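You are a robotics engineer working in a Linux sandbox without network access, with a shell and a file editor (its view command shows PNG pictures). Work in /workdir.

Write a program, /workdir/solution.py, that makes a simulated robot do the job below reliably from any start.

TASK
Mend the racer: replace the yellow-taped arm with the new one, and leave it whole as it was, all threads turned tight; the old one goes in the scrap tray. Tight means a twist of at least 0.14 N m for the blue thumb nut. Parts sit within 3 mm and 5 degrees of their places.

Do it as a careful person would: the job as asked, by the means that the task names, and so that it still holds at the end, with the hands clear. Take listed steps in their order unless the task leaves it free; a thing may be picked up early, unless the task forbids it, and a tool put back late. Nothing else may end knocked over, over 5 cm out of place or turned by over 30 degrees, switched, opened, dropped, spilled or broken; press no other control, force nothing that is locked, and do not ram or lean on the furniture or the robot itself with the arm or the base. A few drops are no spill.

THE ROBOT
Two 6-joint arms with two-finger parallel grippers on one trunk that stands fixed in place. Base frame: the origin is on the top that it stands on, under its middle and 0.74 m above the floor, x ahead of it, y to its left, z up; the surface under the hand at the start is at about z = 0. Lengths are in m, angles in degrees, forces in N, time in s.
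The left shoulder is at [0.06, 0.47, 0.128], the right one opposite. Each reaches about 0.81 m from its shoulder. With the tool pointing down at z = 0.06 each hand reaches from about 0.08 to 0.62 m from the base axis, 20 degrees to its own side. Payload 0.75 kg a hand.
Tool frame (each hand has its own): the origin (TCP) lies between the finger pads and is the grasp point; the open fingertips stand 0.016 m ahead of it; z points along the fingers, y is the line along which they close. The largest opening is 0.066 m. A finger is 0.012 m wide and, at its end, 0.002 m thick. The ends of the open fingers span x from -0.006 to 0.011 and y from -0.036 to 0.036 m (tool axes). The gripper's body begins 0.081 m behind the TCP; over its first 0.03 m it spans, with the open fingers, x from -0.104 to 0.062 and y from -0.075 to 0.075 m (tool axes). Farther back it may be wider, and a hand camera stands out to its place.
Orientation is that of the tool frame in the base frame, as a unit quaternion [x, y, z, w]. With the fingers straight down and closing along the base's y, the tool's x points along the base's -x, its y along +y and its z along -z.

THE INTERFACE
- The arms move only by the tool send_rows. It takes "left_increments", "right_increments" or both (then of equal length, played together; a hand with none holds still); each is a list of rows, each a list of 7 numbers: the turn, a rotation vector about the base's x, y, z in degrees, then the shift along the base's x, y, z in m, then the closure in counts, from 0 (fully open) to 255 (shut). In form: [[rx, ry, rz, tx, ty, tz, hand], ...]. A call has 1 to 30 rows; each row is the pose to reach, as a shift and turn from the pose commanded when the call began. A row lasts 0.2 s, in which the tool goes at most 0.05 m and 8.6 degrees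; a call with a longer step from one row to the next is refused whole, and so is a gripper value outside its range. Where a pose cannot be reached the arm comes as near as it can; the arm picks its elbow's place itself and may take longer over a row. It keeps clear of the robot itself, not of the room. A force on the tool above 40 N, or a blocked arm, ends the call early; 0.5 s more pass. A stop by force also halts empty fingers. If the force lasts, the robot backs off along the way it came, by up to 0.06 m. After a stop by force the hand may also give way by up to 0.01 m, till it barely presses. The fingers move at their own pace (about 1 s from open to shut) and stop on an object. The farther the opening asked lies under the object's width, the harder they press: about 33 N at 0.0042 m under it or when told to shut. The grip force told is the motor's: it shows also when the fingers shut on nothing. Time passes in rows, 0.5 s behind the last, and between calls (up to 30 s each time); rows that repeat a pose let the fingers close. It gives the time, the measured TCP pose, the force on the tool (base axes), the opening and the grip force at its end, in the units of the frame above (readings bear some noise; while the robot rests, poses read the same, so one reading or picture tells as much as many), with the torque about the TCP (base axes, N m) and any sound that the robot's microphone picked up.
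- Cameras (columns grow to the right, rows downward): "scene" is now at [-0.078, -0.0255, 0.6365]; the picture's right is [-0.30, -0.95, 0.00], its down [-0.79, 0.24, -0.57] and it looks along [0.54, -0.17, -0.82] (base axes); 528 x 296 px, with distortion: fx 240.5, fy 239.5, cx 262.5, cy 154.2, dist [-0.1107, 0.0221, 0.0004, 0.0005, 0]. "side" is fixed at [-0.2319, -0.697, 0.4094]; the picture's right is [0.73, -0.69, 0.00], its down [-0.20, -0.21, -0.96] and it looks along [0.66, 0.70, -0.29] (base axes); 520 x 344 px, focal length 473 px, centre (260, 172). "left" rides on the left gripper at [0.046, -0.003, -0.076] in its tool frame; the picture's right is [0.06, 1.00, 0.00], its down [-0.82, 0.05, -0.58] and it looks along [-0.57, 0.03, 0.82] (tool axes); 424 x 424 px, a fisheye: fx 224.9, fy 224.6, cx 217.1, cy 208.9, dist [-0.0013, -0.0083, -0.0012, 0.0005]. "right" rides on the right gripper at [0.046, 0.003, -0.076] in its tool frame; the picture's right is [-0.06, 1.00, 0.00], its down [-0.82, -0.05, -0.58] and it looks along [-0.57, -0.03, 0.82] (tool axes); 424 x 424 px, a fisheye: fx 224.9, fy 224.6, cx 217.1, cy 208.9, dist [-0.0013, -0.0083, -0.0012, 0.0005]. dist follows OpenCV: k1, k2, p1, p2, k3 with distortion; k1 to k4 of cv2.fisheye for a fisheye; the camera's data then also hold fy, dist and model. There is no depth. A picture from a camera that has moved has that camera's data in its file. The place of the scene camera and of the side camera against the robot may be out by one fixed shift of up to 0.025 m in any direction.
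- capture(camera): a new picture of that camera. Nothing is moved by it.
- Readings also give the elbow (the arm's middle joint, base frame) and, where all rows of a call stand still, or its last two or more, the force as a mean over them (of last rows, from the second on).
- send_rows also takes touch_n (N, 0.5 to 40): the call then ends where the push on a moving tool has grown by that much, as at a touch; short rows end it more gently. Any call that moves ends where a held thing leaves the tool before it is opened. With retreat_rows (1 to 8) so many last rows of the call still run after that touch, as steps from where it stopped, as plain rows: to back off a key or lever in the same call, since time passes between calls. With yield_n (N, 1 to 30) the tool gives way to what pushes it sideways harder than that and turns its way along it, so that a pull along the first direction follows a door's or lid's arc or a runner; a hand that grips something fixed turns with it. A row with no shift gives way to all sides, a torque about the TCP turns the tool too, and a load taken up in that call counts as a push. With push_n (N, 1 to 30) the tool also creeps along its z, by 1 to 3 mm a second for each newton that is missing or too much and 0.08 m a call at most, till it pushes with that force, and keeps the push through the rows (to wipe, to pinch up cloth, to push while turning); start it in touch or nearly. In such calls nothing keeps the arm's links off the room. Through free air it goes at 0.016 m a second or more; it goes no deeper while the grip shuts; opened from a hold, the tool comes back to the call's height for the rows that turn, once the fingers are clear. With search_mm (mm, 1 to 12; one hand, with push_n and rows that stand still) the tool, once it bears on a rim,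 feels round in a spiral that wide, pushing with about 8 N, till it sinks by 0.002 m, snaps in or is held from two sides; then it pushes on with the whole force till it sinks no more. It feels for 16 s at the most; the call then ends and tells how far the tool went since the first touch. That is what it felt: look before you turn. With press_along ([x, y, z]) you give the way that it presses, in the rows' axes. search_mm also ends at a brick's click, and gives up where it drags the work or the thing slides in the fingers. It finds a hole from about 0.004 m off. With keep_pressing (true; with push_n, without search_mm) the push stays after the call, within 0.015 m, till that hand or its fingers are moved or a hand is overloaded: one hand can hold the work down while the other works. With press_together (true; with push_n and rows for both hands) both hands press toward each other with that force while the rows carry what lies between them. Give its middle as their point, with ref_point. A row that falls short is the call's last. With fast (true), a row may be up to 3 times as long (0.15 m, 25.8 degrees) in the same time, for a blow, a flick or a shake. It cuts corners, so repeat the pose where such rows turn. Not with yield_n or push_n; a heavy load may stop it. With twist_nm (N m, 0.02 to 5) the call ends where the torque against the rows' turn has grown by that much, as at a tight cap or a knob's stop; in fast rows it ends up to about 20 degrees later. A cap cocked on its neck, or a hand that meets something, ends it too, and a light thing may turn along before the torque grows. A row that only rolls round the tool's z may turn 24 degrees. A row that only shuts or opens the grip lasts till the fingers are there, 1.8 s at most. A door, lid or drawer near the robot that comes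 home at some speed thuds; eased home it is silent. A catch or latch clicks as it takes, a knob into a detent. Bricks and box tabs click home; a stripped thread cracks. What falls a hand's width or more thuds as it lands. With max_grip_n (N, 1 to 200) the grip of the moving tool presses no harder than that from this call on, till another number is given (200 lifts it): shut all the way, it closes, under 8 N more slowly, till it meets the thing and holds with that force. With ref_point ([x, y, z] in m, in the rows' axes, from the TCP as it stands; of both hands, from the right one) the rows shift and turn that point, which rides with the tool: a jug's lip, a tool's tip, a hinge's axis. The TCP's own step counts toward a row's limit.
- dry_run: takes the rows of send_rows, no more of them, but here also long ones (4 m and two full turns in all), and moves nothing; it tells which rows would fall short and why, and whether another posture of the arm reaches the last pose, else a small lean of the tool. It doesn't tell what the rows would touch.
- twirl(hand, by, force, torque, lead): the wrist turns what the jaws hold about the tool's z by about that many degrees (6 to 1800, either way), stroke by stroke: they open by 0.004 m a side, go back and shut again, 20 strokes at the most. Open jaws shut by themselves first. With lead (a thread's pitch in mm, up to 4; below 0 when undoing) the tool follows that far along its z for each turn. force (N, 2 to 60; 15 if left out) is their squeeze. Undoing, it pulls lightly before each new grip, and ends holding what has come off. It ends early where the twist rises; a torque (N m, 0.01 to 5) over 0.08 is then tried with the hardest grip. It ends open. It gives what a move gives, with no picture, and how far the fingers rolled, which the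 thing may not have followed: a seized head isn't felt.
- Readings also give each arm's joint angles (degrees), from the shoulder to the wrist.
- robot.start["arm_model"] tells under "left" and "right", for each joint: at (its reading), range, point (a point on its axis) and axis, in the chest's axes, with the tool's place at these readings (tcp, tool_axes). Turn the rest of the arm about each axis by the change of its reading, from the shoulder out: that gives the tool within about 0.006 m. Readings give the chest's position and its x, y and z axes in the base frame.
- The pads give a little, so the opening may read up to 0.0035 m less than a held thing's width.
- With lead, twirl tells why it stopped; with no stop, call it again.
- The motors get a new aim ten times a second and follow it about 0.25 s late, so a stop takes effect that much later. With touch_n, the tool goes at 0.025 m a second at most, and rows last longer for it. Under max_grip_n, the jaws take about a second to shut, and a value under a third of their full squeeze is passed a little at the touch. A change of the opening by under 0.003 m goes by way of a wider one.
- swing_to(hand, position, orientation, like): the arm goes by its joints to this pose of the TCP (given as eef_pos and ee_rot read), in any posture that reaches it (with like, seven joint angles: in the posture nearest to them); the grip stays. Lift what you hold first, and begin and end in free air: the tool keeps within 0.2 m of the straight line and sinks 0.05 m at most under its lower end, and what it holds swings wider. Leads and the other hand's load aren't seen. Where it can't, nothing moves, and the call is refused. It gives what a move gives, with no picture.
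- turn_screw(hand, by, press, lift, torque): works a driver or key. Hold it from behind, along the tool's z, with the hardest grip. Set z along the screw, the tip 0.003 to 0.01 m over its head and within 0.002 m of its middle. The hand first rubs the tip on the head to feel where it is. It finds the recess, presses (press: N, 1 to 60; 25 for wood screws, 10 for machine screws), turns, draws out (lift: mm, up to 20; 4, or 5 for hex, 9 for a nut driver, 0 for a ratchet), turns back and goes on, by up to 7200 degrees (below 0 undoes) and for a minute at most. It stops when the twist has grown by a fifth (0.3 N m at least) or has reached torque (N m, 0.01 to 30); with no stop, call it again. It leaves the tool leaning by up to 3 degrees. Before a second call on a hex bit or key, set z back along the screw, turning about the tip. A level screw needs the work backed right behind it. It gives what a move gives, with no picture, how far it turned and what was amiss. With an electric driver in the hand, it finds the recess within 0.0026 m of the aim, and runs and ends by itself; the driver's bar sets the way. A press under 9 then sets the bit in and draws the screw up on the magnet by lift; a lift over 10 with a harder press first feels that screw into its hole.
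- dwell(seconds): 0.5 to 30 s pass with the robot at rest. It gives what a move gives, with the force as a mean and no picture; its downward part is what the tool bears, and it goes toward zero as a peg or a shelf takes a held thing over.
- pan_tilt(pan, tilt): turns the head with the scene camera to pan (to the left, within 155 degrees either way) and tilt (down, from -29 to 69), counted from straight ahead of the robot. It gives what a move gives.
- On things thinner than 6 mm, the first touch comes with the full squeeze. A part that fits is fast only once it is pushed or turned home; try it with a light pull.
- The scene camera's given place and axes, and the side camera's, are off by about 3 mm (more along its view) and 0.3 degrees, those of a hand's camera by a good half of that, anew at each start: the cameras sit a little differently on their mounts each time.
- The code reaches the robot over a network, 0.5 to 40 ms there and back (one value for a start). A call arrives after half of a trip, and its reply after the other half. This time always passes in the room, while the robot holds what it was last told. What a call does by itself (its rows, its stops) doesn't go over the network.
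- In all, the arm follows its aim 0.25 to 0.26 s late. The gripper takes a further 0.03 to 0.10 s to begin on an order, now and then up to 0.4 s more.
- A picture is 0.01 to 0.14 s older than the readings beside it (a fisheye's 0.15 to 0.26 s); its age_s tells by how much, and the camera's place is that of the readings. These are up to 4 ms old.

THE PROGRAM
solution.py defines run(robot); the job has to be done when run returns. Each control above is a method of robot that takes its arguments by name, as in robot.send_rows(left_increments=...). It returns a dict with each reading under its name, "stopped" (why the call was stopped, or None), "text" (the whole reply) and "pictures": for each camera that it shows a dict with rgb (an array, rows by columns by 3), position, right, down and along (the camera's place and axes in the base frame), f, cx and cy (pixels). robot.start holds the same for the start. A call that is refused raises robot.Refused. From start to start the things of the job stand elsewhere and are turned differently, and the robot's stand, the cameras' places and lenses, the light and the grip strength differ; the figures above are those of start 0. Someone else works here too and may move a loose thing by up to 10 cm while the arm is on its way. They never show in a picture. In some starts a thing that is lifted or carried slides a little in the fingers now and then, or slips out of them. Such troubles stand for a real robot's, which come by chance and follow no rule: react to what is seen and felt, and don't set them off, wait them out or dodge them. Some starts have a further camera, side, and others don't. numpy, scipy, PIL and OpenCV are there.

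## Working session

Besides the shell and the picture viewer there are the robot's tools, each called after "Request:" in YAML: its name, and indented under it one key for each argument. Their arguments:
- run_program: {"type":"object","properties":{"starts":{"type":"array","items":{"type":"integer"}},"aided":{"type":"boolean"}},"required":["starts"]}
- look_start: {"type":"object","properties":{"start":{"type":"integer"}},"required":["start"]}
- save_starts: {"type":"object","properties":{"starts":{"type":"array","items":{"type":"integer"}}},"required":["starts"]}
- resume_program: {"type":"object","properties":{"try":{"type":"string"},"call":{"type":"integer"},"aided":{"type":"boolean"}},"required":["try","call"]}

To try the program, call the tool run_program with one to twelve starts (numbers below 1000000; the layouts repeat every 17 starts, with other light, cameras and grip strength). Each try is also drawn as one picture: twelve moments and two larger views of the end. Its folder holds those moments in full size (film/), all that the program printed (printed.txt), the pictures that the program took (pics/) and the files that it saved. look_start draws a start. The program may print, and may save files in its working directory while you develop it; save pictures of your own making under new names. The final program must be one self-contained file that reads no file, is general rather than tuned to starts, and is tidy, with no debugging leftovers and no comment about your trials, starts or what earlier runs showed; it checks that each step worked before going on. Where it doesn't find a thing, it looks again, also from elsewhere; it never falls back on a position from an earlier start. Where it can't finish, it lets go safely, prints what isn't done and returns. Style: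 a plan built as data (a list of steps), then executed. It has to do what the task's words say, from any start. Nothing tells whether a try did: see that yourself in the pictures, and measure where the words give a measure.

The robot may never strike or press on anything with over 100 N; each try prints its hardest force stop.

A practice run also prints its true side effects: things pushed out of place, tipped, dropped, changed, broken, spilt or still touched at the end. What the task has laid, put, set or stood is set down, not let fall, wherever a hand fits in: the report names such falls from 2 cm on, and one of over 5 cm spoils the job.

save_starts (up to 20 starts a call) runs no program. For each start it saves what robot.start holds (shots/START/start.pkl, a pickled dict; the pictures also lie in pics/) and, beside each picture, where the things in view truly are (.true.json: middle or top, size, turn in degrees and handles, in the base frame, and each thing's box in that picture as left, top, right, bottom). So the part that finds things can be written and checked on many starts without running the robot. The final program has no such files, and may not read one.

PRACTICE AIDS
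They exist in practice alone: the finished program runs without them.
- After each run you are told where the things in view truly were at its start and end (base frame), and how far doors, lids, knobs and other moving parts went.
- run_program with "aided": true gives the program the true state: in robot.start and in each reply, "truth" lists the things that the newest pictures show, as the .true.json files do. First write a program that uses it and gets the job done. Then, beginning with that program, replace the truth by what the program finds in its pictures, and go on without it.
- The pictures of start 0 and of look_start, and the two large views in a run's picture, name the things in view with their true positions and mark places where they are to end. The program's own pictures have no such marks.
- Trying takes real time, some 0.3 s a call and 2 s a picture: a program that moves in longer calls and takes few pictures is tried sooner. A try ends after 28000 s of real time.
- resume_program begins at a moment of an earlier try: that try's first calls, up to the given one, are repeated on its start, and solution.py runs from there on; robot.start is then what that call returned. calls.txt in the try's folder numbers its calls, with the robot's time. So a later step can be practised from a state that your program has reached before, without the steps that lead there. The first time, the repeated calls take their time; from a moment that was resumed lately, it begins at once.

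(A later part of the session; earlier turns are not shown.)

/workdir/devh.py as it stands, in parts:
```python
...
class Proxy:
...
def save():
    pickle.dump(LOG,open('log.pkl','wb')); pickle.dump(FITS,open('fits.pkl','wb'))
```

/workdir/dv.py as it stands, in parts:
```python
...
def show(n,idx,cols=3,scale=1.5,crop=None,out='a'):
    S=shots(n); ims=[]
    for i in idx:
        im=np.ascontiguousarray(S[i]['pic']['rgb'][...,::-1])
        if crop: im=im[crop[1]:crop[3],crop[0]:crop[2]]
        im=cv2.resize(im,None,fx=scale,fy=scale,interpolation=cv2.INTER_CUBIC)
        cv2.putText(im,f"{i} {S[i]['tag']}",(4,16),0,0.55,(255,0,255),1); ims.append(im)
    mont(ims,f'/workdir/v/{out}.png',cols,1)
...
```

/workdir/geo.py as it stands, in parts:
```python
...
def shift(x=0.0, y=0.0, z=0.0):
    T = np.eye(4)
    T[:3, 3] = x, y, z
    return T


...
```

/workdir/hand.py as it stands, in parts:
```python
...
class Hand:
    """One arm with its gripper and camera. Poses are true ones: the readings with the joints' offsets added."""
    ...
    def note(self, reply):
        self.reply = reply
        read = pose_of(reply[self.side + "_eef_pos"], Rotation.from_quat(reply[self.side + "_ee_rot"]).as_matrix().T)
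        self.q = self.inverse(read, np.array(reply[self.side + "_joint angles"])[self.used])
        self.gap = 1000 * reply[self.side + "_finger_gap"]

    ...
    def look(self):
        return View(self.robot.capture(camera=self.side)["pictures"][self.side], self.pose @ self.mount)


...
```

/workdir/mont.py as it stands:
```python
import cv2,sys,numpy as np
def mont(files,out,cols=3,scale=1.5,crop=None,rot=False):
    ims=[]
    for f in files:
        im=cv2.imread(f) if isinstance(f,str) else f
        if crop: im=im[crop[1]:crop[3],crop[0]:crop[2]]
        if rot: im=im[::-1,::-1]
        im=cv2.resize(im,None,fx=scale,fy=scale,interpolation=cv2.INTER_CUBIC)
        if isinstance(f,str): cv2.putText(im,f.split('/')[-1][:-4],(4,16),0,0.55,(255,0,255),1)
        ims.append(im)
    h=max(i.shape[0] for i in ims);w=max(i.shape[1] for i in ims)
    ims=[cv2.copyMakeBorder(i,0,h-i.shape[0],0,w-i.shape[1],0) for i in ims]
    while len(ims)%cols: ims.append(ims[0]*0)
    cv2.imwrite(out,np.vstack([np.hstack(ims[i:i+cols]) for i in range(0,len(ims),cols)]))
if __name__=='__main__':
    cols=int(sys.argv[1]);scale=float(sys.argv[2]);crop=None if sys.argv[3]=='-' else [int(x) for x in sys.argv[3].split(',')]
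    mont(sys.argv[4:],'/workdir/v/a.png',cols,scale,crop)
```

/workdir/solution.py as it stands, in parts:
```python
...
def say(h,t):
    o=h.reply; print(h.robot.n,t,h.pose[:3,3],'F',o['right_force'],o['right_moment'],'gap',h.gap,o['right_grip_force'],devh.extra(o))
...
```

```bash
cd /workdir && cat sight.py parts.py devh.py dv.py solution.py
```

```text
from geo import *

PAINT = {
    "ground": (115, 160, 120), "dark": (50, 48, 47), "orange": (215, 110, 45), "teal": (25, 130, 130),
    "copper": (175, 100, 55), "steel": (170, 165, 160), "yellow": (200, 165, 55), "silver": (200, 198, 195),
    "blue": (45, 85, 175), "rib": (100, 100, 105), "red": (190, 50, 45), "grey": (140, 138, 138),
    "hole": (20, 20, 20), "mixed": (0, 0, 0),
}
STUFF = {name: k for k, name in enumerate(PAINT)}
RGB = np.array(list(PAINT.values()), np.float32)
WIDE = ((16, 7), (10, 4), (6, 2), (4, 1), (3, 0.7))
NEAR = WIDE[1:]
BLOOM = 0.5


class Fit:
    """A part's pose as found in a picture, with the share and the number of outline points that agree."""

    def __init__(self, pose, share=0.0, count=0.0):
        self.pose, self.share, self.count = pose, share, count


class View:
    """A picture and the pose of the camera that took it. A scene is a list of (solids, pose)."""

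    def __init__(self, pic, eye):
        self.lens, self.eye = Lens(pic), eye
        rgb = pic["rgb"].astype(np.float32)
        r, g, b = cv2.blur(rgb, (5, 5))[::3, ::3].reshape(-1, 3).T
        board = (g > 1.06 * r) & (g > 1.04 * b) & (g < 2.2 * r) & (g > 45) & (g < 250)
        if board.sum() > 150:
            board &= g >= np.percentile(g[board], 40)
            rgb *= RGB[0] / np.median([r[board], g[board], b[board]], 1).astype(np.float32)
        self.rgb = rgb

    def pixels(self, points):
        return self.lens.pixels(carry(inv(self.eye), points))

    def rays(self, uv):
        return self.lens.rays(uv) @ self.eye[:3, :3].T

    def on_level(self, uv, z):
        """Where the rays of these pixels meet the level z."""
        rays = self.rays(uv)
        return self.eye[:3, 3] + rays * ((z - self.eye[2, 3]) / np.minimum(rays[..., 2:], -1e-3))

    def cast(self, scene, uv):
        """For each pixel: the distance to the first solid, its running number and its stuff."""
        rays = self.rays(uv)
        depth, who, stuff = np.full(len(uv), np.inf), np.full(len(uv), -1), np.zeros(len(uv), int)
        k = 0
        for solids, pose in scene:
            eye, local = carry(inv(pose), self.eye[:3, 3]), rays @ pose[:3, :3]
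            for solid in solids:
                t = solid.hit(eye, local)
                first = t < depth
                depth[first], who[first], stuff[first] = t[first], k, STUFF[solid.stuff]
                k += 1
        return depth, who, stuff

    def outline(self, solids, pose, others, spacing=3.0):
        """Visible points of the solids' outlines: place on the part, pixel, normal, stuff inside and outside."""
        edges = np.vstack([s.edges for s in solids])
        owner = np.concatenate([np.full(len(s.edges), k if s.traced else -9) for k, s in enumerate(solids)])
        sight = edges[:, 0] - carry(inv(pose), self.eye[:3, 3])
        rim = np.flatnonzero(((sight * edges[:, 2]).sum(1) * (sight * edges[:, 3]).sum(1) < 0) & (owner >= 0))
        ends = self.pixels(carry(pose, edges[rim, :2]))
        length = np.minimum(np.linalg.norm(ends[:, 0] - ends[:, 1], axis=1), 300) / spacing
        run = np.r_[0, np.cumsum(length)]
        marks = np.arange(0.5, run[-1])
        j = np.searchsorted(run, marks) - 1
        e, part = rim[j], (marks - run[j]) / length[j]
        way = edges[e, 1] - edges[e, 0]
        points = edges[e, 0] + part[:, None] * way
        uv = self.pixels(carry(pose, points))
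        along = unit(self.pixels(carry(pose, points + 0.05 * unit(way))) - uv)
        normal = along[:, ::-1] * [1, -1]
        outward = self.pixels(carry(pose, points + 0.05 * unit(edges[e, 2] + edges[e, 3]))) - uv
        normal *= np.sign((normal * outward).sum(1))[:, None]
        probes = [(-1.2, 0), (-1, 1.2), (-1, -1.2), (1.2, 0), (1.2, 1.2), (1.2, -1.2), (2.5, 0)]
        depth, who, stuff = (a.reshape(len(probes), -1) for a in self.cast(
            [(solids, pose)] + others, np.vstack([uv + a * normal + b * along for a, b in probes])))
        ok = self.lens.sees(uv, 5) & (who[0] == owner[e]) & (depth[3] > depth[0] - 3)
        ok &= (stuff[:3] == stuff[0]).all(0) & (stuff[3:] == stuff[3]).all(0) & (stuff[3] != STUFF["mixed"])
        ok &= np.linalg.norm(RGB[stuff[0]] - RGB[stuff[3]], axis=1) > 45
        self.dev = e[ok], part[ok]  # DEV
        return points[ok], uv[ok], normal[ok], stuff[0][ok], stuff[3][ok]

    def edges_near(self, uv, normal, inner, outer, reach):
        """Offsets and weights of the fitting colour steps along each normal."""
        s = np.arange(-reach - 2.5, reach + 2.6, 0.5)
        profile = 0
        for side in (-0.8, 0, 0.8):
            q = (uv[:, None] + s[:, None] * normal[:, None] + side * normal[:, None, ::-1] * [-1, 1]).astype(np.float32)
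            profile = profile + cv2.remap(self.rgb, q[..., 0], q[..., 1], cv2.INTER_CUBIC, None, cv2.BORDER_REPLICATE) / 3
        jump, inside, outside, s = profile[:, 2:-6] - profile[:, 6:-2], profile[:, :-8], profile[:, 8:], s[4:-4]
        size = np.linalg.norm(jump, axis=2) + 1e-6
        known = (RGB[inner] - RGB[outer])[:, None]
        wanted = np.where((outer == 0)[:, None, None], RGB[inner][:, None] - outside, known)
        agree = np.maximum((jump * unit(wanted)).sum(2) / size, 0)
        strength = np.minimum(size / (0.3 * np.linalg.norm(known, axis=2)), 1) * agree**2
        left, mid, right = size[:, :-2], size[:, 1:-1], size[:, 2:]
        peak = (mid >= left) & (mid > right) & (mid > 10)
        a, b = inside.mean(2)[:, 1:-1] + 1, outside.mean(2)[:, 1:-1] + 1
        offset = s[1:-1] + peak * 0.25 * (left - right) / np.where(peak, left - 2 * mid + right, 1)
        return offset - BLOOM * (a - b) / (abs(a) + abs(b)), peak * strength[:, 1:-1]

    def fit(self, solids, pose, others, spread, axes=np.eye(3), stages=NEAR, prior=None):
        """Moves the solids till their outlines lie on the picture's edges.

        spread says how far the pose may be from the prior: three shifts and three turns along the given axes.
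        """
        frame = shift(*carry(pose, np.mean([s.centre for s in solids], 0)))
        frame[:3, :3] = axes
        held = inv(frame) @ (pose if prior is None else prior)
        x, firm = unstep(inv(frame) @ pose @ inv(held)), 1 / np.square(spread)
        for reach, sigma in stages:
            points, uv, normal, inner, outer = self.outline(solids, pose, others)
            if len(points) < 8:
                return Fit(pose)
            offset, weight = self.edges_near(uv, normal, inner, outer, reach)
            for _ in range(4):
                now, *moved = [((self.pixels(carry(frame @ step(x + d) @ held, points)) - uv) * normal).sum(1)
                               for d in np.r_[np.zeros((1, 6)), 0.01 * np.eye(6)]]
                slope = (np.array(moved) - now).T / 0.01
                votes = weight * np.exp(-0.5 * ((offset - now[:, None]) / sigma) ** 2)
                best = np.arange(len(votes)), votes.argmax(1)
                w = votes[best] / (2 * sigma**2)
                x += np.linalg.solve(slope.T @ (slope * w[:, None]) + np.diag(firm),
                                     slope.T @ (w * (offset[best] - now)) - firm * x)
            pose = frame @ step(x) @ held
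        good = np.minimum(votes[best] / 0.4, 1)
        self.last = dict(uv=uv + now[:, None] * normal, sc=votes[best], res=offset[best] - now, X=points, n=normal, a=inner, b=outer, e=self.dev[0], fr=self.dev[1], H=slope.T @ (slope * w[:, None]) + np.diag(firm))  # DEV
        return Fit(pose, good.mean(), good.sum())
from geo import *

BOARD = 9.0
STUD = 44.0
MOTOR = 103.0
SLOTS = (45, 135, -135, -45)


def arm_solids(taped=False, at=np.eye(4)):
    motor = at @ shift(MOTOR)
    beam = np.array([(16, -8.3), (48, -8.2), (92, -6.35), (92, 6.35), (48, 8.2), (16, 8.3)])
    solids = [prism("dark", beam, 28.5, 34, at), prism("dark", disc(14.9), 28.5, 34, motor),
              prism("dark", disc(12), 34, 38.7, motor), prism("teal", disc(13.7), 38.7, 54, motor),
              prism("mixed", disc(2.5, 8), 54, 65, motor, False),
              Solid("orange", [(9, rect(99, 107.4, 20.4)), (28.5, rect(97.3, 108, 12))], at),
              prism("yellow", rect(28, 31.9, 9.7), 34, 34.1, at)]
    solids += [prism("copper", rect(5.5, 11.4, 4.5), 54, 54.1, motor @ turn("z", 60 * k)) for k in range(6)]
    if taped:
        solids += [prism("yellow", rect(51.4, 63.5, 16.3), 28.1, 35.6, at),
                   prism("mixed", rect(64.5, 82, 17), 34, 36, at, False)]
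    return solids


def canopy_solids():
    rings = [(37, rect(-61.8, 61.8, 44.4, 9.3))]
    for a in np.radians([0, 30, 60, 90]):
        d = 6.15 * (1 - np.cos(a))
        rings.append((64.05 - 6.15 * (1 - np.sin(a)), rect(d - 61, 61 - d, 42 - 2 * d, 9.3 - d)))
    return [Solid("orange", rings)] + [prism("dark", rect(x - 1.55, x + 1.55, 24.1), 64.05, 64.15)
                                       for x in (-28, -20, -12, 12, 20, 28)]


def plate_solids():
    return ([prism("silver", rect(-57.9, 57.9, 43.8, 6), 34.5, 36.6), prism("dark", rect(-14.85, 14.85, 29.8), 36.6, 48.6)]
            + [prism("rib", rect(x - 0.85, x + 0.85, 23.8), 48.6, 48.9) for x in range(-10, 11, 4)])


def nut_solids():
    return [prism("blue", disc(11.1), 41.9, 50), prism("blue", disc(6, 12), 36.6, 41.9)]


def body_solids():
    return [prism("dark", rect(-84, 84, 44.2, 8.2), 25.1, 28.5), prism("dark", rect(-33, 33, 66.1, 5), 25.1, 28.5),
            prism("dark", rect(-50, 50, 36), 9, 25.1, traced=False),
            prism("orange", rect(-82.6, -65.6, 23.2), 28.5, 48.2),
            prism("dark", disc(6.4, 12), -91.9, -82.6, shift(z=40.8) @ turn("y", 90)),
            prism("orange", rect(66.5, 81.5, 19.2), 28.5, 38.2),
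            prism("dark", disc(4.4, 12), 0, 25, shift(78.7, 0, 35.6) @ turn("y", 58)),
            *[prism("mixed", disc(2.5, 8), 28.5, 57.2, shift(x), False) for x in (-STUD, STUD)]]


def finger_solids(gap, stuff="dark"):
    """Both fingers in the tool frame. As "mixed" they are a little larger, to mask what they hide."""
    more = 0.8 * (stuff == "mixed")
    solids = []
    for side in (1, -1):
        def section(x0, x1, thickness):
            y0, y1 = sorted([side * (gap / 2 - more), side * (gap / 2 + thickness + more)])
            return np.array([(x1 + more, y1), (x0 - more, y1), (x0 - more, y0), (x1 + more, y0)])
        solids += [Solid(stuff, [(-28, section(-9.65, 18.25, 16.2)), (16.9, section(-2, 8.05, 1.8))]),
                   Solid("mixed", [(-70, section(-30, 26, 70)), (-38, section(-14, 22, 70))], traced=False),
                   Solid("mixed", [(-40, section(-14, 22, 32)), (-26, section(-11, 20, 21))], traced=False)]
    return solids
"""development harness: logs calls, pictures and fits"""
import pickle,time,cv2,numpy as np,os,traceback
import sight
np.set_printoptions(precision=2,suppress=True,linewidth=180)
LOG=[]; FITS=[]
class Proxy:
    def __init__(s,robot): s._r=robot; s.start=robot.start; s.Refused=robot.Refused; s.n=0; s.truth=None; s.shots=0
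    def __getattr__(s,name):
        f=getattr(s._r,name)
        def g(**k):
            o=f(**k); s.n+=1
            e=dict(kind=name,k=k,n=s.n,o={a:b for a,b in o.items() if a!='pictures'})
            if name=='capture':
                e.update(kind='shot',cam=k['camera'],tag=f'c{s.n}',pic=dict(o['pictures'][k['camera']]),truth=o.get('truth'),o=s.__dict__.get('last',s.start)); s.truth=o.get('truth')
                e['o']={a:b for a,b in e['o'].items() if a!='pictures'}; s.shots+=1
            elif 'time_s' in o: s.last=o
            LOG.append(e); return o
        return g
def extra(o):
    return [l for l in o['text'].split('\n') if (l.split(':')[0] not in o or 'sound' in l or 'heard' in l) and 'joints allow' not in l]
def patch(View):
    f0=View.fit; i0=View.__init__
    def init(self,*a,**k):
        i0(self,*a,**k); self.idx=sum(e['kind']=='shot' for e in LOG)-1
    def fit(self,solids,*a,**k):
        self.last=None; r=f0(self,solids,*a,**k)
        if self.last is not None and (k.get('stages') is None or k['stages'][-1][1]<1.1): FITS.append(dict(idx=self.idx,uv=self.last['uv'].astype(np.float32),sc=self.last['sc'].astype(np.float32),share=r.share,count=r.count,pose=r.pose,eye=self.eye,n=len(solids)))
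        return r
    View.fit=fit; View.__init__=init
def save():
    pickle.dump(LOG,open('log.pkl','wb')); pickle.dump(FITS,open('fits.pkl','wb'))
import pickle,glob,sys,cv2,numpy as np
from mont import mont
def run(n): return sorted(glob.glob(f'/workdir/runs/{n:03d}_*'))[0]
def shots(n,cam=None):
    return [e for e in pickle.load(open(run(n)+'/log.pkl','rb')) if e['kind']=='shot' and (cam is None or e['cam']==cam)]
def show(n,idx,cols=3,scale=1.5,crop=None,out='a'):
    S=shots(n); ims=[]
    for i in idx:
        im=np.ascontiguousarray(S[i]['pic']['rgb'][...,::-1])
        if crop: im=im[crop[1]:crop[3],crop[0]:crop[2]]
        im=cv2.resize(im,None,fx=scale,fy=scale,interpolation=cv2.INTER_CUBIC)
        cv2.putText(im,f"{i} {S[i]['tag']}",(4,16),0,0.55,(255,0,255),1); ims.append(im)
    mont(ims,f'/workdir/v/{out}.png',cols,1)
from geo import *
np.set_printoptions(precision=2,suppress=True,linewidth=180)
def Tread(o,h='right'):
    T=shift(*np.array(o[h+'_eef_pos'])*1000);T[:3,:3]=Rotation.from_quat(o[h+'_ee_rot']).as_matrix();return T
def Tcam(p):
    T=shift(*np.array(p['position'])*1000);T[:3,:3]=Rotation.from_matrix(np.c_[p['right'],p['down'],p['along']]).as_matrix();return T
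def starts():
    import os
    return {int(k):pickle.load(open(f'/workdir/shots/{k}/start.pkl','rb')) for k in sorted(os.listdir('/workdir/shots'),key=int)}
def draw(rgb,lns,scale=3,crop=(0,0,424,424),name=''):
    im=cv2.resize(np.ascontiguousarray(np.clip(rgb,0,255).astype(np.uint8)[...,::-1]),None,fx=scale,fy=scale,interpolation=cv2.INTER_CUBIC)
    for ln in lns:
        for k,uv in enumerate(ln['uv']):
            good='sc' not in ln or ln['sc'][k]>.2
            cv2.circle(im,tuple(np.round(((uv+.5)*scale-.5)*8).astype(int)),7,(0,255,255) if good else (255,0,255),-1,cv2.LINE_AA,3)
    im=im[int(crop[1]*scale):int(crop[3]*scale),int(crop[0]*scale):int(crop[2]*scale)].copy()
    cv2.putText(im,name,(4,16),0,0.55,(255,0,255),1)
    return im
def showfits(n,idx,cols=3,scale=1.8,crop=(50,0,384,290),out='a'):
    d=run(n) if isinstance(n,int) else sorted(glob.glob(f'/workdir/runs/*{n}'))[-1]
    S=[e for e in pickle.load(open(d+'/log.pkl','rb')) if e['kind']=='shot']; F=pickle.load(open(d+'/fits.pkl','rb')); ims=[]
    for i in idx:
        if isinstance(i,str): i=[k for k,s in enumerate(S) if int(s['tag'][1:])>=int(i)][0]
        i%=len(S); f=[x for x in F if x['idx']==i]
        ims.append(draw(S[i]['pic']['rgb'],f[-3:],scale,crop if S[i]['cam']!='scene' else (0,0,528,296),f"{i} {S[i]['tag']} "+' '.join(f"{x['share']:.2f}/{x['count']:.0f}" for x in f[-3:])))
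    mont(ims,f'/workdir/v/{out}.png',cols,1)
import sys; sys.path.insert(0,'/workdir')
from hand import *
import devh
from scipy.optimize import least_squares
devh.patch(View)
def drone(state):
    S=body_solids()
    for a in (45,135,-45): S+=arm_solids(False,turn('z',a))
    if 'o' in state: S+=arm_solids(True,turn('z',-135))
    if 'c' in state: S+=canopy_solids()
    if 'p' in state: S+=plate_solids()
    return S
def say(h,t):
    o=h.reply; print(h.robot.n,t,h.pose[:3,3],'F',o['right_force'],o['right_moment'],'gap',h.gap,o['right_grip_force'],devh.extra(o))
def run(robot):
    robot=devh.Proxy(robot); h=Hand(robot,'right')
    try:
        h.mount=shift(-.36,.33,.77)@h.mount; h.offsets=np.array([1.21,0.31,-0.14,-3.49,0.45,0.8])
        D=shift(328.4,-127.1,0); S=drone('op')
        rng=np.random.default_rng(0); E=[]
        for i in range(24):
            g=D@shift(*(np.array([-44,0,90])+rng.normal(size=3)*[[15,15,8],[3,3,3],[1,1,1]][i%3]))@DOWN if i%3==0 else shift(*rng.normal(size=3)*[0,3,1][i%3])@h.pose
            h.move(g); E.append(error(g,h.pose))
        E=np.array(E); 
        for k in range(3): print(E[k::3].mean(0),E[k::3].std(0))
        for z in (100,75):
            h.settle(D@shift(-44,0,z)@DOWN); v=h.look(); f=v.fit(S,D,[h.fingers(),(nut_solids(),D@shift(-44)),(nut_solids(),D@shift(44))],[3,3,3,2,2,2],stages=WIDE); print(f.share,f.count,error(f.pose,D)); D=f.pose
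        h.set_gap(34)
        g=D@shift(-44.5,0,40.5+TIP)@DOWN
        h.settle(g,0.8,8); say(h,'at nut'); print(error(g,h.pose)); v=h.look(); f=v.fit(S,D,[h.fingers(),(nut_solids(),D@shift(-44)),(nut_solids(),D@shift(44))],[3,3,3,2,2,2]); print(f.share,f.count,error(f.pose,D))
        for k in range(3):
            h.note(robot.twirl(hand='right',by=-360,force=20,lead=-1.0)); say(h,'twirl'); print(h.reply['right_joint angles']); h.look()
            print([(t['name'],t['centre'],t['yaw']) for t in robot.truth if 'nut' in t['name'] or 'body' in t['name']])
    finally: devh.save()
```

```bash
cd /workdir && python -c "
import pickle
L=pickle.load(open('runs/008_start0/log.pkl','rb'))
for e in L:
    if e['kind']=='twirl': print(e['o']['text']); print([k for k in e['o']]); print('---')
print(L[-1]['truth'])
"; cat runs/008_start0/printed.txt; ls runs/008_start0 runs/008_start0/film
```

```text
time_s: 179.3
left_eef_pos: [0.2498, 0.303, 0.2568]
left_ee_rot: [0.001, 1.0, -0.005, 0.002]
left_force: [0.3, 0.2, -0.3]
left_mean force: [-0.1, 0.01, 0.24]
left_moment: [0.04, -0.01, -0.02]
left_finger_gap: 0.066
left_grip_force: 0.0
left_joint angles: [41.1, -20.2, 0.0, 105.1, 0.4, 94.6, 40.9]
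left_elbow: [0.0264, 0.4995, 0.4292]
right_eef_pos: [0.2824, -0.1257, 0.06]
right_ee_rot: [0.999, -0.027, -0.019, -0.022]
right_force: [-0.6, -0.9, 0.4]
right_mean force: [-0.2, -0.59, -0.37]
right_moment: [0.01, 0.02, 0.08]
right_finger_gap: 0.0332
right_grip_force: 0.1
right_joint angles: [55.6, 16.2, 0.0, 101.6, 3.6, 61.2, -123.0]
right_elbow: [0.1411, -0.3542, 0.3995]
chest position: [-0.0, 0.0001, 0.128]
chest axes: [[1.0, 0.0, 0.0], [0.0, 1.0, 0.0], [0.0, 0.0, 1.0]]
head pan, tilt: [-17.3, 55.4]
fingers rolled: -360.0
strokes: 3
['stopped', 'text', 'time_s', 'left_eef_pos', 'left_ee_rot', 'left_force', 'left_mean force', 'left_moment', 'left_finger_gap', 'left_grip_force', 'left_joint angles', 'left_elbow', 'right_eef_pos', 'right_ee_rot', 'right_force', 'right_mean force', 'right_moment', 'right_finger_gap', 'right_grip_force', 'right_joint angles', 'right_elbow', 'chest position', 'chest axes', 'head pan, tilt', 'fingers rolled', 'strokes', 'truth']
---
time_s: 212.3
left_eef_pos: [0.2498, 0.303, 0.2568]
left_ee_rot: [0.001, 1.0, -0.005, 0.002]
left_force: [1.4, 0.1, -0.9]
left_mean force: [0.16, -0.01, -0.15]
left_moment: [-0.02, 0.02, -0.01]
left_finger_gap: 0.066
left_grip_force: 0.2
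left_joint angles: [41.1, -20.2, 0.0, 105.1, 0.4, 94.6, 40.9]
left_elbow: [0.0264, 0.4995, 0.4292]
right_eef_pos: [0.2797, -0.1236, 0.0617]
right_ee_rot: [0.998, -0.049, -0.022, -0.019]
right_force: [0.0, 1.1, 0.1]
right_mean force: [0.06, 0.48, 0.13]
right_moment: [-0.01, 0.03, 0.05]
right_finger_gap: 0.034
right_grip_force: 0.1
right_joint angles: [56.0, 16.4, 0.0, 101.0, 3.6, 62.2, -120.0]
right_elbow: [0.1386, -0.3532, 0.397]
chest position: [-0.0, 0.0001, 0.128]
chest axes: [[1.0, 0.0, 0.0], [0.0, 1.0, 0.0], [0.0, 0.0, 1.0]]
head pan, tilt: [-17.3, 55.4]
fingers rolled: -360.0
strokes: 3
['stopped', 'text', 'time_s', 'left_eef_pos', 'left_ee_rot', 'left_force', 'left_mean force', 'left_moment', 'left_finger_gap', 'left_grip_force', 'left_joint angles', 'left_elbow', 'right_eef_pos', 'right_ee_rot', 'right_force', 'right_mean force', 'right_moment', 'right_finger_gap', 'right_grip_force', 'right_joint angles', 'right_elbow', 'chest position', 'chest axes', 'head pan, tilt', 'fingers rolled', 'strokes', 'truth']
---
time_s: 244.8
left_eef_pos: [0.2498, 0.303, 0.2568]
left_ee_rot: [0.002, 1.0, -0.005, 0.002]
left_force: [-0.3, 0.0, 0.4]
left_mean force: [0.0, -0.04, -0.02]
left_moment: [-0.01, 0.03, -0.02]
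left_finger_gap: 0.066
left_grip_force: 0.0
left_joint angles: [41.1, -20.2, 0.0, 105.1, 0.4, 94.6, 40.9]
left_elbow: [0.0264, 0.4995, 0.4292]
right_eef_pos: [0.2819, -0.1237, 0.0626]
right_ee_rot: [0.997, -0.072, -0.022, -0.015]
right_force: [1.1, 1.6, -0.4]
right_mean force: [0.53, 0.79, 0.03]
right_moment: [-0.04, 0.02, 0.03]
right_finger_gap: 0.0328
right_grip_force: 0.2
right_joint angles: [55.9, 16.7, 0.0, 100.3, 3.3, 62.8, -117.5]
right_elbow: [0.1416, -0.3528, 0.3987]
chest position: [-0.0, 0.0001, 0.128]
chest axes: [[1.0, 0.0, 0.0], [0.0, 1.0, 0.0], [0.0, 0.0, 1.0]]
head pan, tilt: [-17.3, 55.4]
fingers rolled: -360.0
strokes: 3
['stopped', 'text', 'time_s', 'left_eef_pos', 'left_ee_rot', 'left_force', 'left_mean force', 'left_moment', 'left_finger_gap', 'left_grip_force', 'left_joint angles', 'left_elbow', 'right_eef_pos', 'right_ee_rot', 'right_force', 'right_mean force', 'right_moment', 'right_finger_gap', 'right_grip_force', 'right_joint angles', 'right_elbow', 'chest position', 'chest axes', 'head pan, tilt', 'fingers rolled', 'strokes', 'truth']
---
[{'name': 'arm', 'centre': [0.377, -0.172, 0.038], 'size': [0.102, 0.03, 0.057], 'yaw': -45.0, 'tilt': 0, 'foot_top_z': [0.009, 0.066]}, {'name': 'arm', 'centre': [0.377, -0.078, 0.038], 'size': [0.102, 0.03, 0.057], 'yaw': 45.0, 'tilt': 0, 'foot_top_z': [0.009, 0.066]}, {'name': 'arm', 'centre': [0.282, -0.078, 0.038], 'size': [0.102, 0.03, 0.057], 'yaw': 135.0, 'tilt': 0, 'foot_top_z': [0.009, 0.066]}, {'name': 'arm', 'centre': [0.386, -0.367, 0.03], 'size': [0.102, 0.03, 0.057], 'yaw': 39.0, 'tilt': 13, 'foot_top_z': [-0.01, 0.069]}, {'name': 'silver clamp plate', 'centre': [0.33, -0.126, 0.041], 'size': [0.044, 0.116, 0.014], 'yaw': -90.0, 'tilt': 0, 'foot_top_z': [0.034, 0.049]}, {'name': 'blue thumb nut',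 'centre': [0.286, -0.125, 0.046], 'size': [0.022, 0.021, 0.014], 'yaw': -99.0, 'tilt': 0, 'foot_top_z': [0.039, 0.053]}, {'name': 'blue thumb nut', 'centre': [0.374, -0.125, 0.043], 'size': [0.022, 0.021, 0.014], 'yaw': -90.0, 'tilt': 0, 'foot_top_z': [0.036, 0.05]}, {'name': 'orange canopy', 'centre': [0.263, -0.292, 0.023], 'size': [0.044, 0.124, 0.027], 'yaw': -89.0, 'tilt': 0, 'foot_top_z': [0.009, 0.036]}, {'name': 'yellow-taped arm', 'centre': [0.283, -0.173, 0.038], 'size': [0.102, 0.03, 0.057], 'yaw': -135.0, 'tilt': 0, 'foot_top_z': [0.009, 0.066]}, {'name': 'scrap', 'top': [0.42, 0.08, 0.013], 'size': [0.164, 0.074], 'yaw': -90.0}, {'name': 'racer body', 'centre': [0.334, -0.125, 0.034], 'size': [0.066, 0.196, 0.05], 'yaw': -90.0, 'tilt': 0, 'foot_top_z': [0.009, 0.059]}, {'name': 'green repair board', 'centre': [0.33, -0.125, 0.014], 'size': [0.6, 0.28, 0.028], 'yaw': -90.0, 'tilt': 0, 'foot_top_z': [0.0, 0.028]}, {'name': 'scrap tray', 'centre': [0.42, 0.08, 0.023], 'size': [0.17, 0.08, 0.028], 'yaw': -90.0, 'tilt': 0, 'foot_top_z': [0.009, 0.037]}, {'name': 'landing pad', 'centre': [0.366, 0.37, 0.001], 'corners': [[0.208, 0.537, 0.001], [0.205, 0.21, 0.001], [0.535, 0.212, 0.001], [0.53, 0.425, 0.01]], 'top_z': 0.012, 'own_corners': [[0.208, 0.537, 0.001], [0.205, 0.21, 0.001], [0.535, 0.212, 0.001], [0.425, 0.393, 0.001]], 'lies_open': 0.88}, {'name': 'racer leaflet', 'centre': [0.608, -0.134, 0.133], 'size': [0.42, 0.193, 0.265], 'yaw': -91.0, 'tilt': 0, 'foot_top_z': [0.0, 0.265]}]
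[ 0.98 -0.35 -1.73 -0.21  0.14 -0.19] [1.37 1.49 1.61 0.17 0.24 0.15]
[ 0.9  -0.16 -1.9  -0.08  0.12  0.  ] [0.61 1.15 1.28 0.15 0.13 0.08]
[ 0.36 -0.   -0.7  -0.03  0.03 -0.07] [0.78 0.58 0.91 0.27 0.15 0.18]
0.8548228188257999 684.7130778794657 [-0.02 -0.33  0.18  0.11  0.19  0.11]
0.8465467775110723 780.5161288652087 [ 0.24  0.71  0.05  0.07 -0.07 -0.02]
38 at nut [ 283.95 -128.02   59.02] F [0.8, 1.3, -1.0] [0.0, -0.02, -0.01] gap 34.1 0.0 []
[ 0.29  1.04 -1.3   0.15  0.02  0.  ]
0.8871087753976891 684.847974607016 [-0.43 -0.49  0.36 -0.07  0.02  0.02]
40 twirl [ 283.31 -127.98   58.12] F [-0.6, -0.9, 0.4] [0.01, 0.02, 0.08] gap 33.2 0.1 []
[55.6, 16.2, 0.0, 101.6, 3.6, 61.2, -123.0]
[('blue thumb nut', [0.285, -0.126, 0.044], -92.0), ('blue thumb nut', [0.373, -0.126, 0.043], -90.0), ('racer body', [0.334, -0.126, 0.034], -90.0)]
42 twirl [ 280.69 -125.92   59.81] F [0.0, 1.1, 0.1] [-0.01, 0.03, 0.05] gap 34.0 0.1 []
[56.0, 16.4, 0.0, 101.0, 3.6, 62.2, -120.0]
[('blue thumb nut', [0.285, -0.125, 0.045], -95.0), ('blue thumb nut', [0.373, -0.125, 0.043], -90.0), ('racer body', [0.334, -0.125, 0.034], -90.0)]
44 twirl [ 282.95 -126.01   60.76] F [1.1, 1.6, -0.4] [-0.04, 0.02, 0.03] gap 32.800000000000004 0.2 []
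[55.9, 16.7, 0.0, 100.3, 3.3, 62.8, -117.5]
[('blue thumb nut', [0.286, -0.125, 0.046], -99.0), ('blue thumb nut', [0.374, -0.125, 0.043], -90.0), ('racer body', [0.334, -0.125, 0.034], -90.0)]
runs/008_start0:
calls.txt
film
film.png
fits.pkl
log.pkl
pics
printed.txt
solution.py

runs/008_start0/film:
00_42s.png
01_56s.png
02_66s.png
03_73s.png
04_84s.png
05_98s.png
06_109s.png
07_123s.png
08_138s.png
09_148s.png
10_212s.png
11_245s.png
```

```bash
cd /workdir && tail -3 runs/008_start0/calls.txt && python - <<'E'
import re
s=open('devh.py').read()
s=s.replace("""    return [l for l in o['text'].split('\\n') if (l.split(':')[0] not in o or 'sound' in l or 'heard' in l) and 'joints allow' not in l]""","""    return [l[:200] for l in o['text'].split('\\n') if not l.startswith(('time_s','left_','right_','chest','head pan')) and 'joints allow' not in l]""")
open('devh.py','w').write(s)
s=open('solution.py').read()
head=s[:s.index('def run(robot)')]
open('exphead.py','w').write(head)
open('solution.py','w').write(head+'''
def run(robot):
    robot=devh.Proxy(robot); h=Hand(robot,'right')
    try:
        h.mount=shift(-.36,.33,.77)@h.mount; h.offsets=np.array([1.21,0.31,-0.14,-3.49,0.45,0.8])
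        for k in range(6):
            h.note(robot.twirl(hand='right',by=-1080,force=20,lead=-1.0)); say(h,'twirl'); print(h.reply['right_joint angles'],h.reply['time_s']); h.look()
            print([(t['name'],t['centre'],t['yaw'],t['foot_top_z']) for t in robot.truth if 'nut' in t['name'] or 'body' in t['name']])
            if h.gap<26: break
    finally: devh.save()
''')
E
```

```text
134 212.4 s capture
135 244.8 s twirl
136 244.8 s capture
```

Request:
resume_program:
  try: "runs/008_start0"
  call: 136
  aided: true

```text
start 0: the program ran to its end; ended at 419 s after 6 calls; force stops 0; side effects: none; picture: runs/009_start0/film.png
truly, at the start (base frame, m): arm middle [0.377, -0.172, 0.038], turned -45.0 degrees; arm middle [0.377, -0.077, 0.038], turned 45.0 degrees; arm middle [0.283, -0.078, 0.038], turned 135.0 degrees; arm middle [0.386, -0.367, 0.03], turned 39.0 degrees; silver clamp plate middle [0.33, -0.125, 0.041], turned -90.0 degrees; orange canopy middle [0.33, -0.125, 0.051], turned -90.0 degrees; yellow-taped arm middle [0.283, -0.172, 0.038], turned -135.0 degrees; scrap top [0.42, 0.08, 0.013], turned -90.0 degrees; scrap tray middle [0.42, 0.08, 0.023], turned -90.0 degrees; racer body middle [0.334, -0.125, 0.034], turned -90.0 degrees; green repair board middle [0.33, -0.125, 0.014], turned -90.0 degrees; racer leaflet middle [0.608, -0.134, 0.133], turned -91.0 degrees; landing pad middle [0.366, 0.37, 0.001], its own corners [[0.208, 0.537, 0.001], [0.205, 0.21, 0.001], [0.535, 0.212, 0.001], [0.425, 0.393, 0.001]], 88% lying open; grey wire reel middle [0.699, 0.265, 0.377], turned 90.0 degrees
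truly, at the end (base frame, m): arm middle [0.377, -0.172, 0.038], turned -45.0 degrees; arm middle [0.376, -0.078, 0.038], turned 46.0 degrees; arm middle [0.281, -0.079, 0.038], turned 137.0 degrees; arm middle [0.386, -0.368, 0.03], turned 40.0 degrees; silver clamp plate middle [0.33, -0.125, 0.041], turned -90.0 degrees; blue thumb nut middle [0.285, -0.125, 0.048], turned 44.0 degrees; blue thumb nut middle [0.373, -0.125, 0.043], turned -89.0 degrees; orange canopy middle [0.262, -0.293, 0.023], turned -89.0 degrees; yellow-taped arm middle [0.282, -0.173, 0.038], turned -135.0 degrees; scrap top [0.418, 0.08, 0.013], turned -90.0 degrees; racer body middle [0.333, -0.125, 0.034], turned -90.0 degrees; green repair board middle [0.329, -0.126, 0.014], turned -90.0 degrees; scrap tray middle [0.418, 0.08, 0.023], turned -90.0 degrees; landing pad middle [0.366, 0.37, 0.001], its own corners [[0.208, 0.537, 0.001], [0.205, 0.21, 0.001], [0.535, 0.212, 0.001], [0.425, 0.393, 0.001]], 88% lying open; racer leaflet middle [0.608, -0.134, 0.133], turned -91.0 degrees
1 twirl [ 281.89 -128.3    58.35] F [0.2, 0.4, -1.3] [0.03, -0.01, 0.02] gap 33.2 0.0 ['fingers rolled: -750.0', 'strokes: 5']
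[55.7, 17.0, 0.0, 100.5, 3.6, 63.1, -145.0] 307.4
[('blue thumb nut', [0.286, -0.126, 0.047], -87.0, [0.04, 0.054]), ('blue thumb nut', [0.374, -0.125, 0.043], -90.0, [0.036, 0.05]), ('racer body', [0.334, -0.126, 0.034], -90.0, [0.009, 0.059])]
3 twirl [ 277.47 -129.76   62.63] F [0.6, 1.2, 0.2] [-0.01, 0.02, 0.0] gap 66.10000000000001 0.1 ['fingers rolled: -550.0', 'strokes: 4']
[56.5, 16.3, 0.0, 100.5, 2.8, 64.3, -152.0] 378.4
[('blue thumb nut', [0.284, -0.126, 0.048], 100.0, [0.041, 0.055]), ('blue thumb nut', [0.372, -0.125, 0.043], -89.0, [0.036, 0.05]), ('racer body', [0.332, -0.125, 0.034], -90.0, [0.009, 0.059])]
5 twirl [ 288.25 -142.22   62.39] F [0.0, -0.3, 0.8] [0.01, -0.05, -0.04] gap 0.0 23.4 ['fingers rolled: -48.0', 'strokes: 2', 'stopped: the grip shut on nothing']
[54.4, 15.5, 0.0, 101.8, 2.6, 63.8, -60.3] 419.1
[('blue thumb nut', [0.285, -0.125, 0.048], 44.0, [0.041, 0.055]), ('blue thumb nut', [0.373, -0.125, 0.043], -89.0, [0.036, 0.05]), ('racer body', [0.333, -0.125, 0.034], -90.0, [0.009, 0.059])]
```

View /workdir/runs/009_start0/film.png

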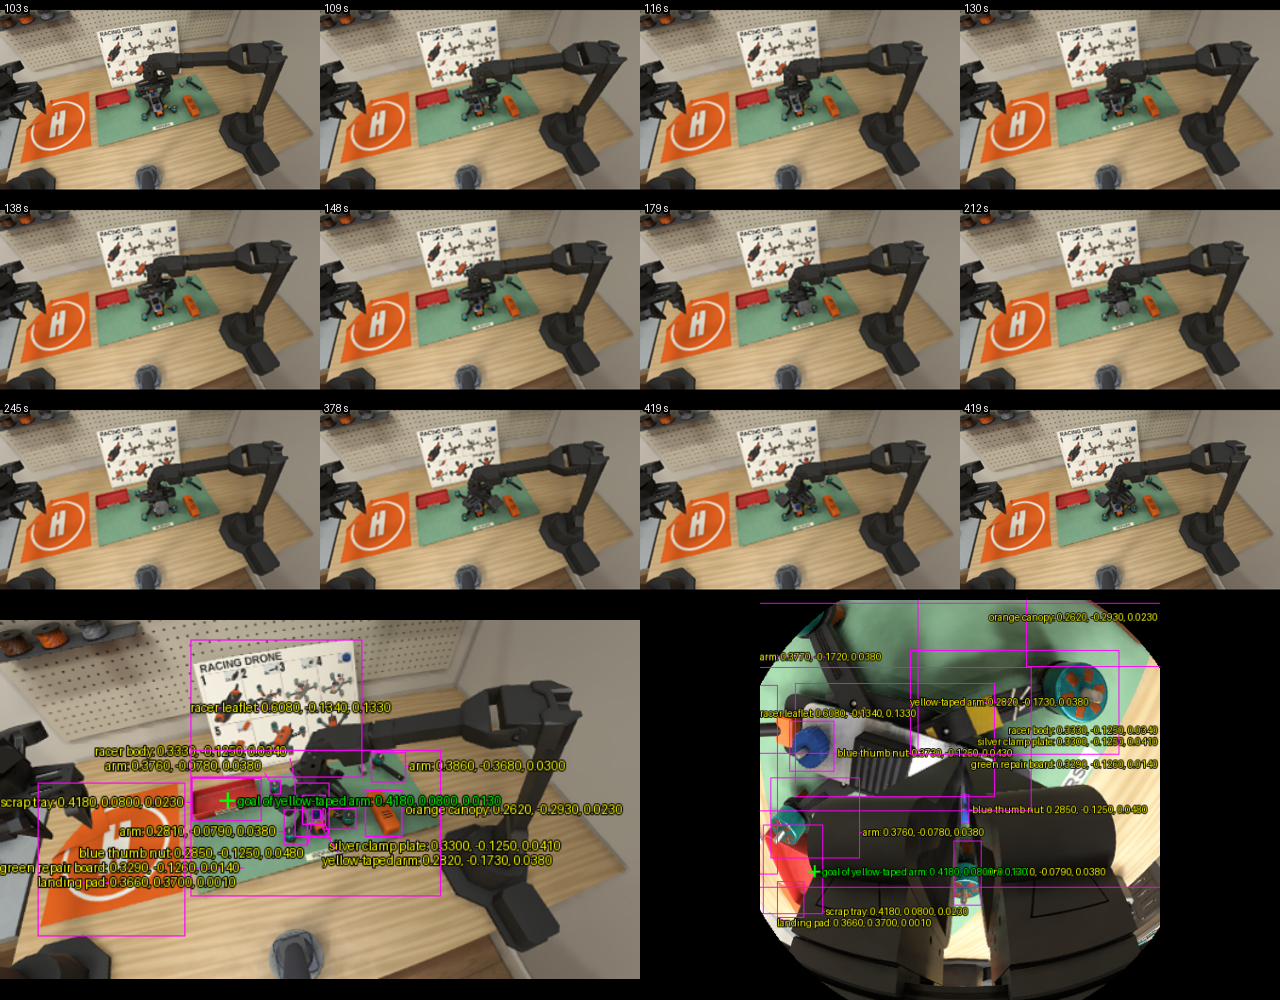

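```bash
cd /workdir && python -c "
import pickle
L=pickle.load(open('runs/009_start0/log.pkl','rb'))
for e in L:
    if e['kind']=='twirl': print([l for l in e['o']['text'].split('\n') if not l.startswith('left')],e['o']['stopped']); print('---')
from dv import *
show(9,[0,1,2],3,1.4)
"
```

```text
['time_s: 307.4', 'right_eef_pos: [0.2808, -0.1259, 0.0602]', 'right_ee_rot: [0.986, 0.164, -0.024, -0.016]', 'right_force: [0.2, 0.4, -1.3]', 'right_mean force: [-0.04, -0.01, 0.06]', 'right_moment: [0.03, -0.01, 0.02]', 'right_finger_gap: 0.0332', 'right_grip_force: 0.0', 'right_joint angles: [55.7, 17.0, 0.0, 100.5, 3.6, 63.1, -145.0]', 'right_elbow: [0.1449, -0.3532, 0.397]', 'chest position: [-0.0, 0.0001, 0.128]', 'chest axes: [[1.0, 0.0, 0.0], [0.0, 1.0, 0.0], [0.0, 0.0, 1.0]]', 'head pan, tilt: [-17.3, 55.4]', 'fingers rolled: -750.0', 'strokes: 5'] None
---
['time_s: 378.4', 'right_eef_pos: [0.2761, -0.1274, 0.0643]', 'right_ee_rot: [0.972, 0.236, -0.022, -0.009]', 'right_force: [0.6, 1.2, 0.2]', 'right_mean force: [0.94, 0.73, -0.47]', 'right_moment: [-0.01, 0.02, 0.0]', 'right_finger_gap: 0.0661', 'right_grip_force: 0.1', 'right_joint angles: [56.5, 16.3, 0.0, 100.5, 2.8, 64.3, -152.0]', 'right_elbow: [0.1383, -0.3558, 0.3974]', 'chest position: [-0.0, 0.0001, 0.128]', 'chest axes: [[1.0, 0.0, 0.0], [0.0, 1.0, 0.0], [0.0, 0.0, 1.0]]', 'head pan, tilt: [-17.3, 55.4]', 'fingers rolled: -550.0', 'strokes: 4'] None
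---
['time_s: 419.1', 'right_eef_pos: [0.2869, -0.1398, 0.064]', 'right_ee_rot: [0.836, -0.549, -0.02, 0.009]', 'right_force: [0.0, -0.3, 0.8]', 'right_mean force: [0.06, 0.4, 0.37]', 'right_moment: [0.01, -0.05, -0.04]', 'right_finger_gap: 0.0', 'right_grip_force: 23.4', 'right_joint angles: [54.4, 15.5, 0.0, 101.8, 2.6, 63.8, -60.3]', 'right_elbow: [0.1425, -0.358, 0.4004]', 'chest position: [-0.0, 0.0001, 0.128]', 'chest axes: [[1.0, 0.0, 0.0], [0.0, 1.0, 0.0], [0.0, 0.0, 1.0]]', 'head pan, tilt: [-17.3, 55.4]', 'fingers rolled: -48.0', 'strokes: 2', 'stopped: the grip shut on nothing'] the grip shut on nothing
---
```

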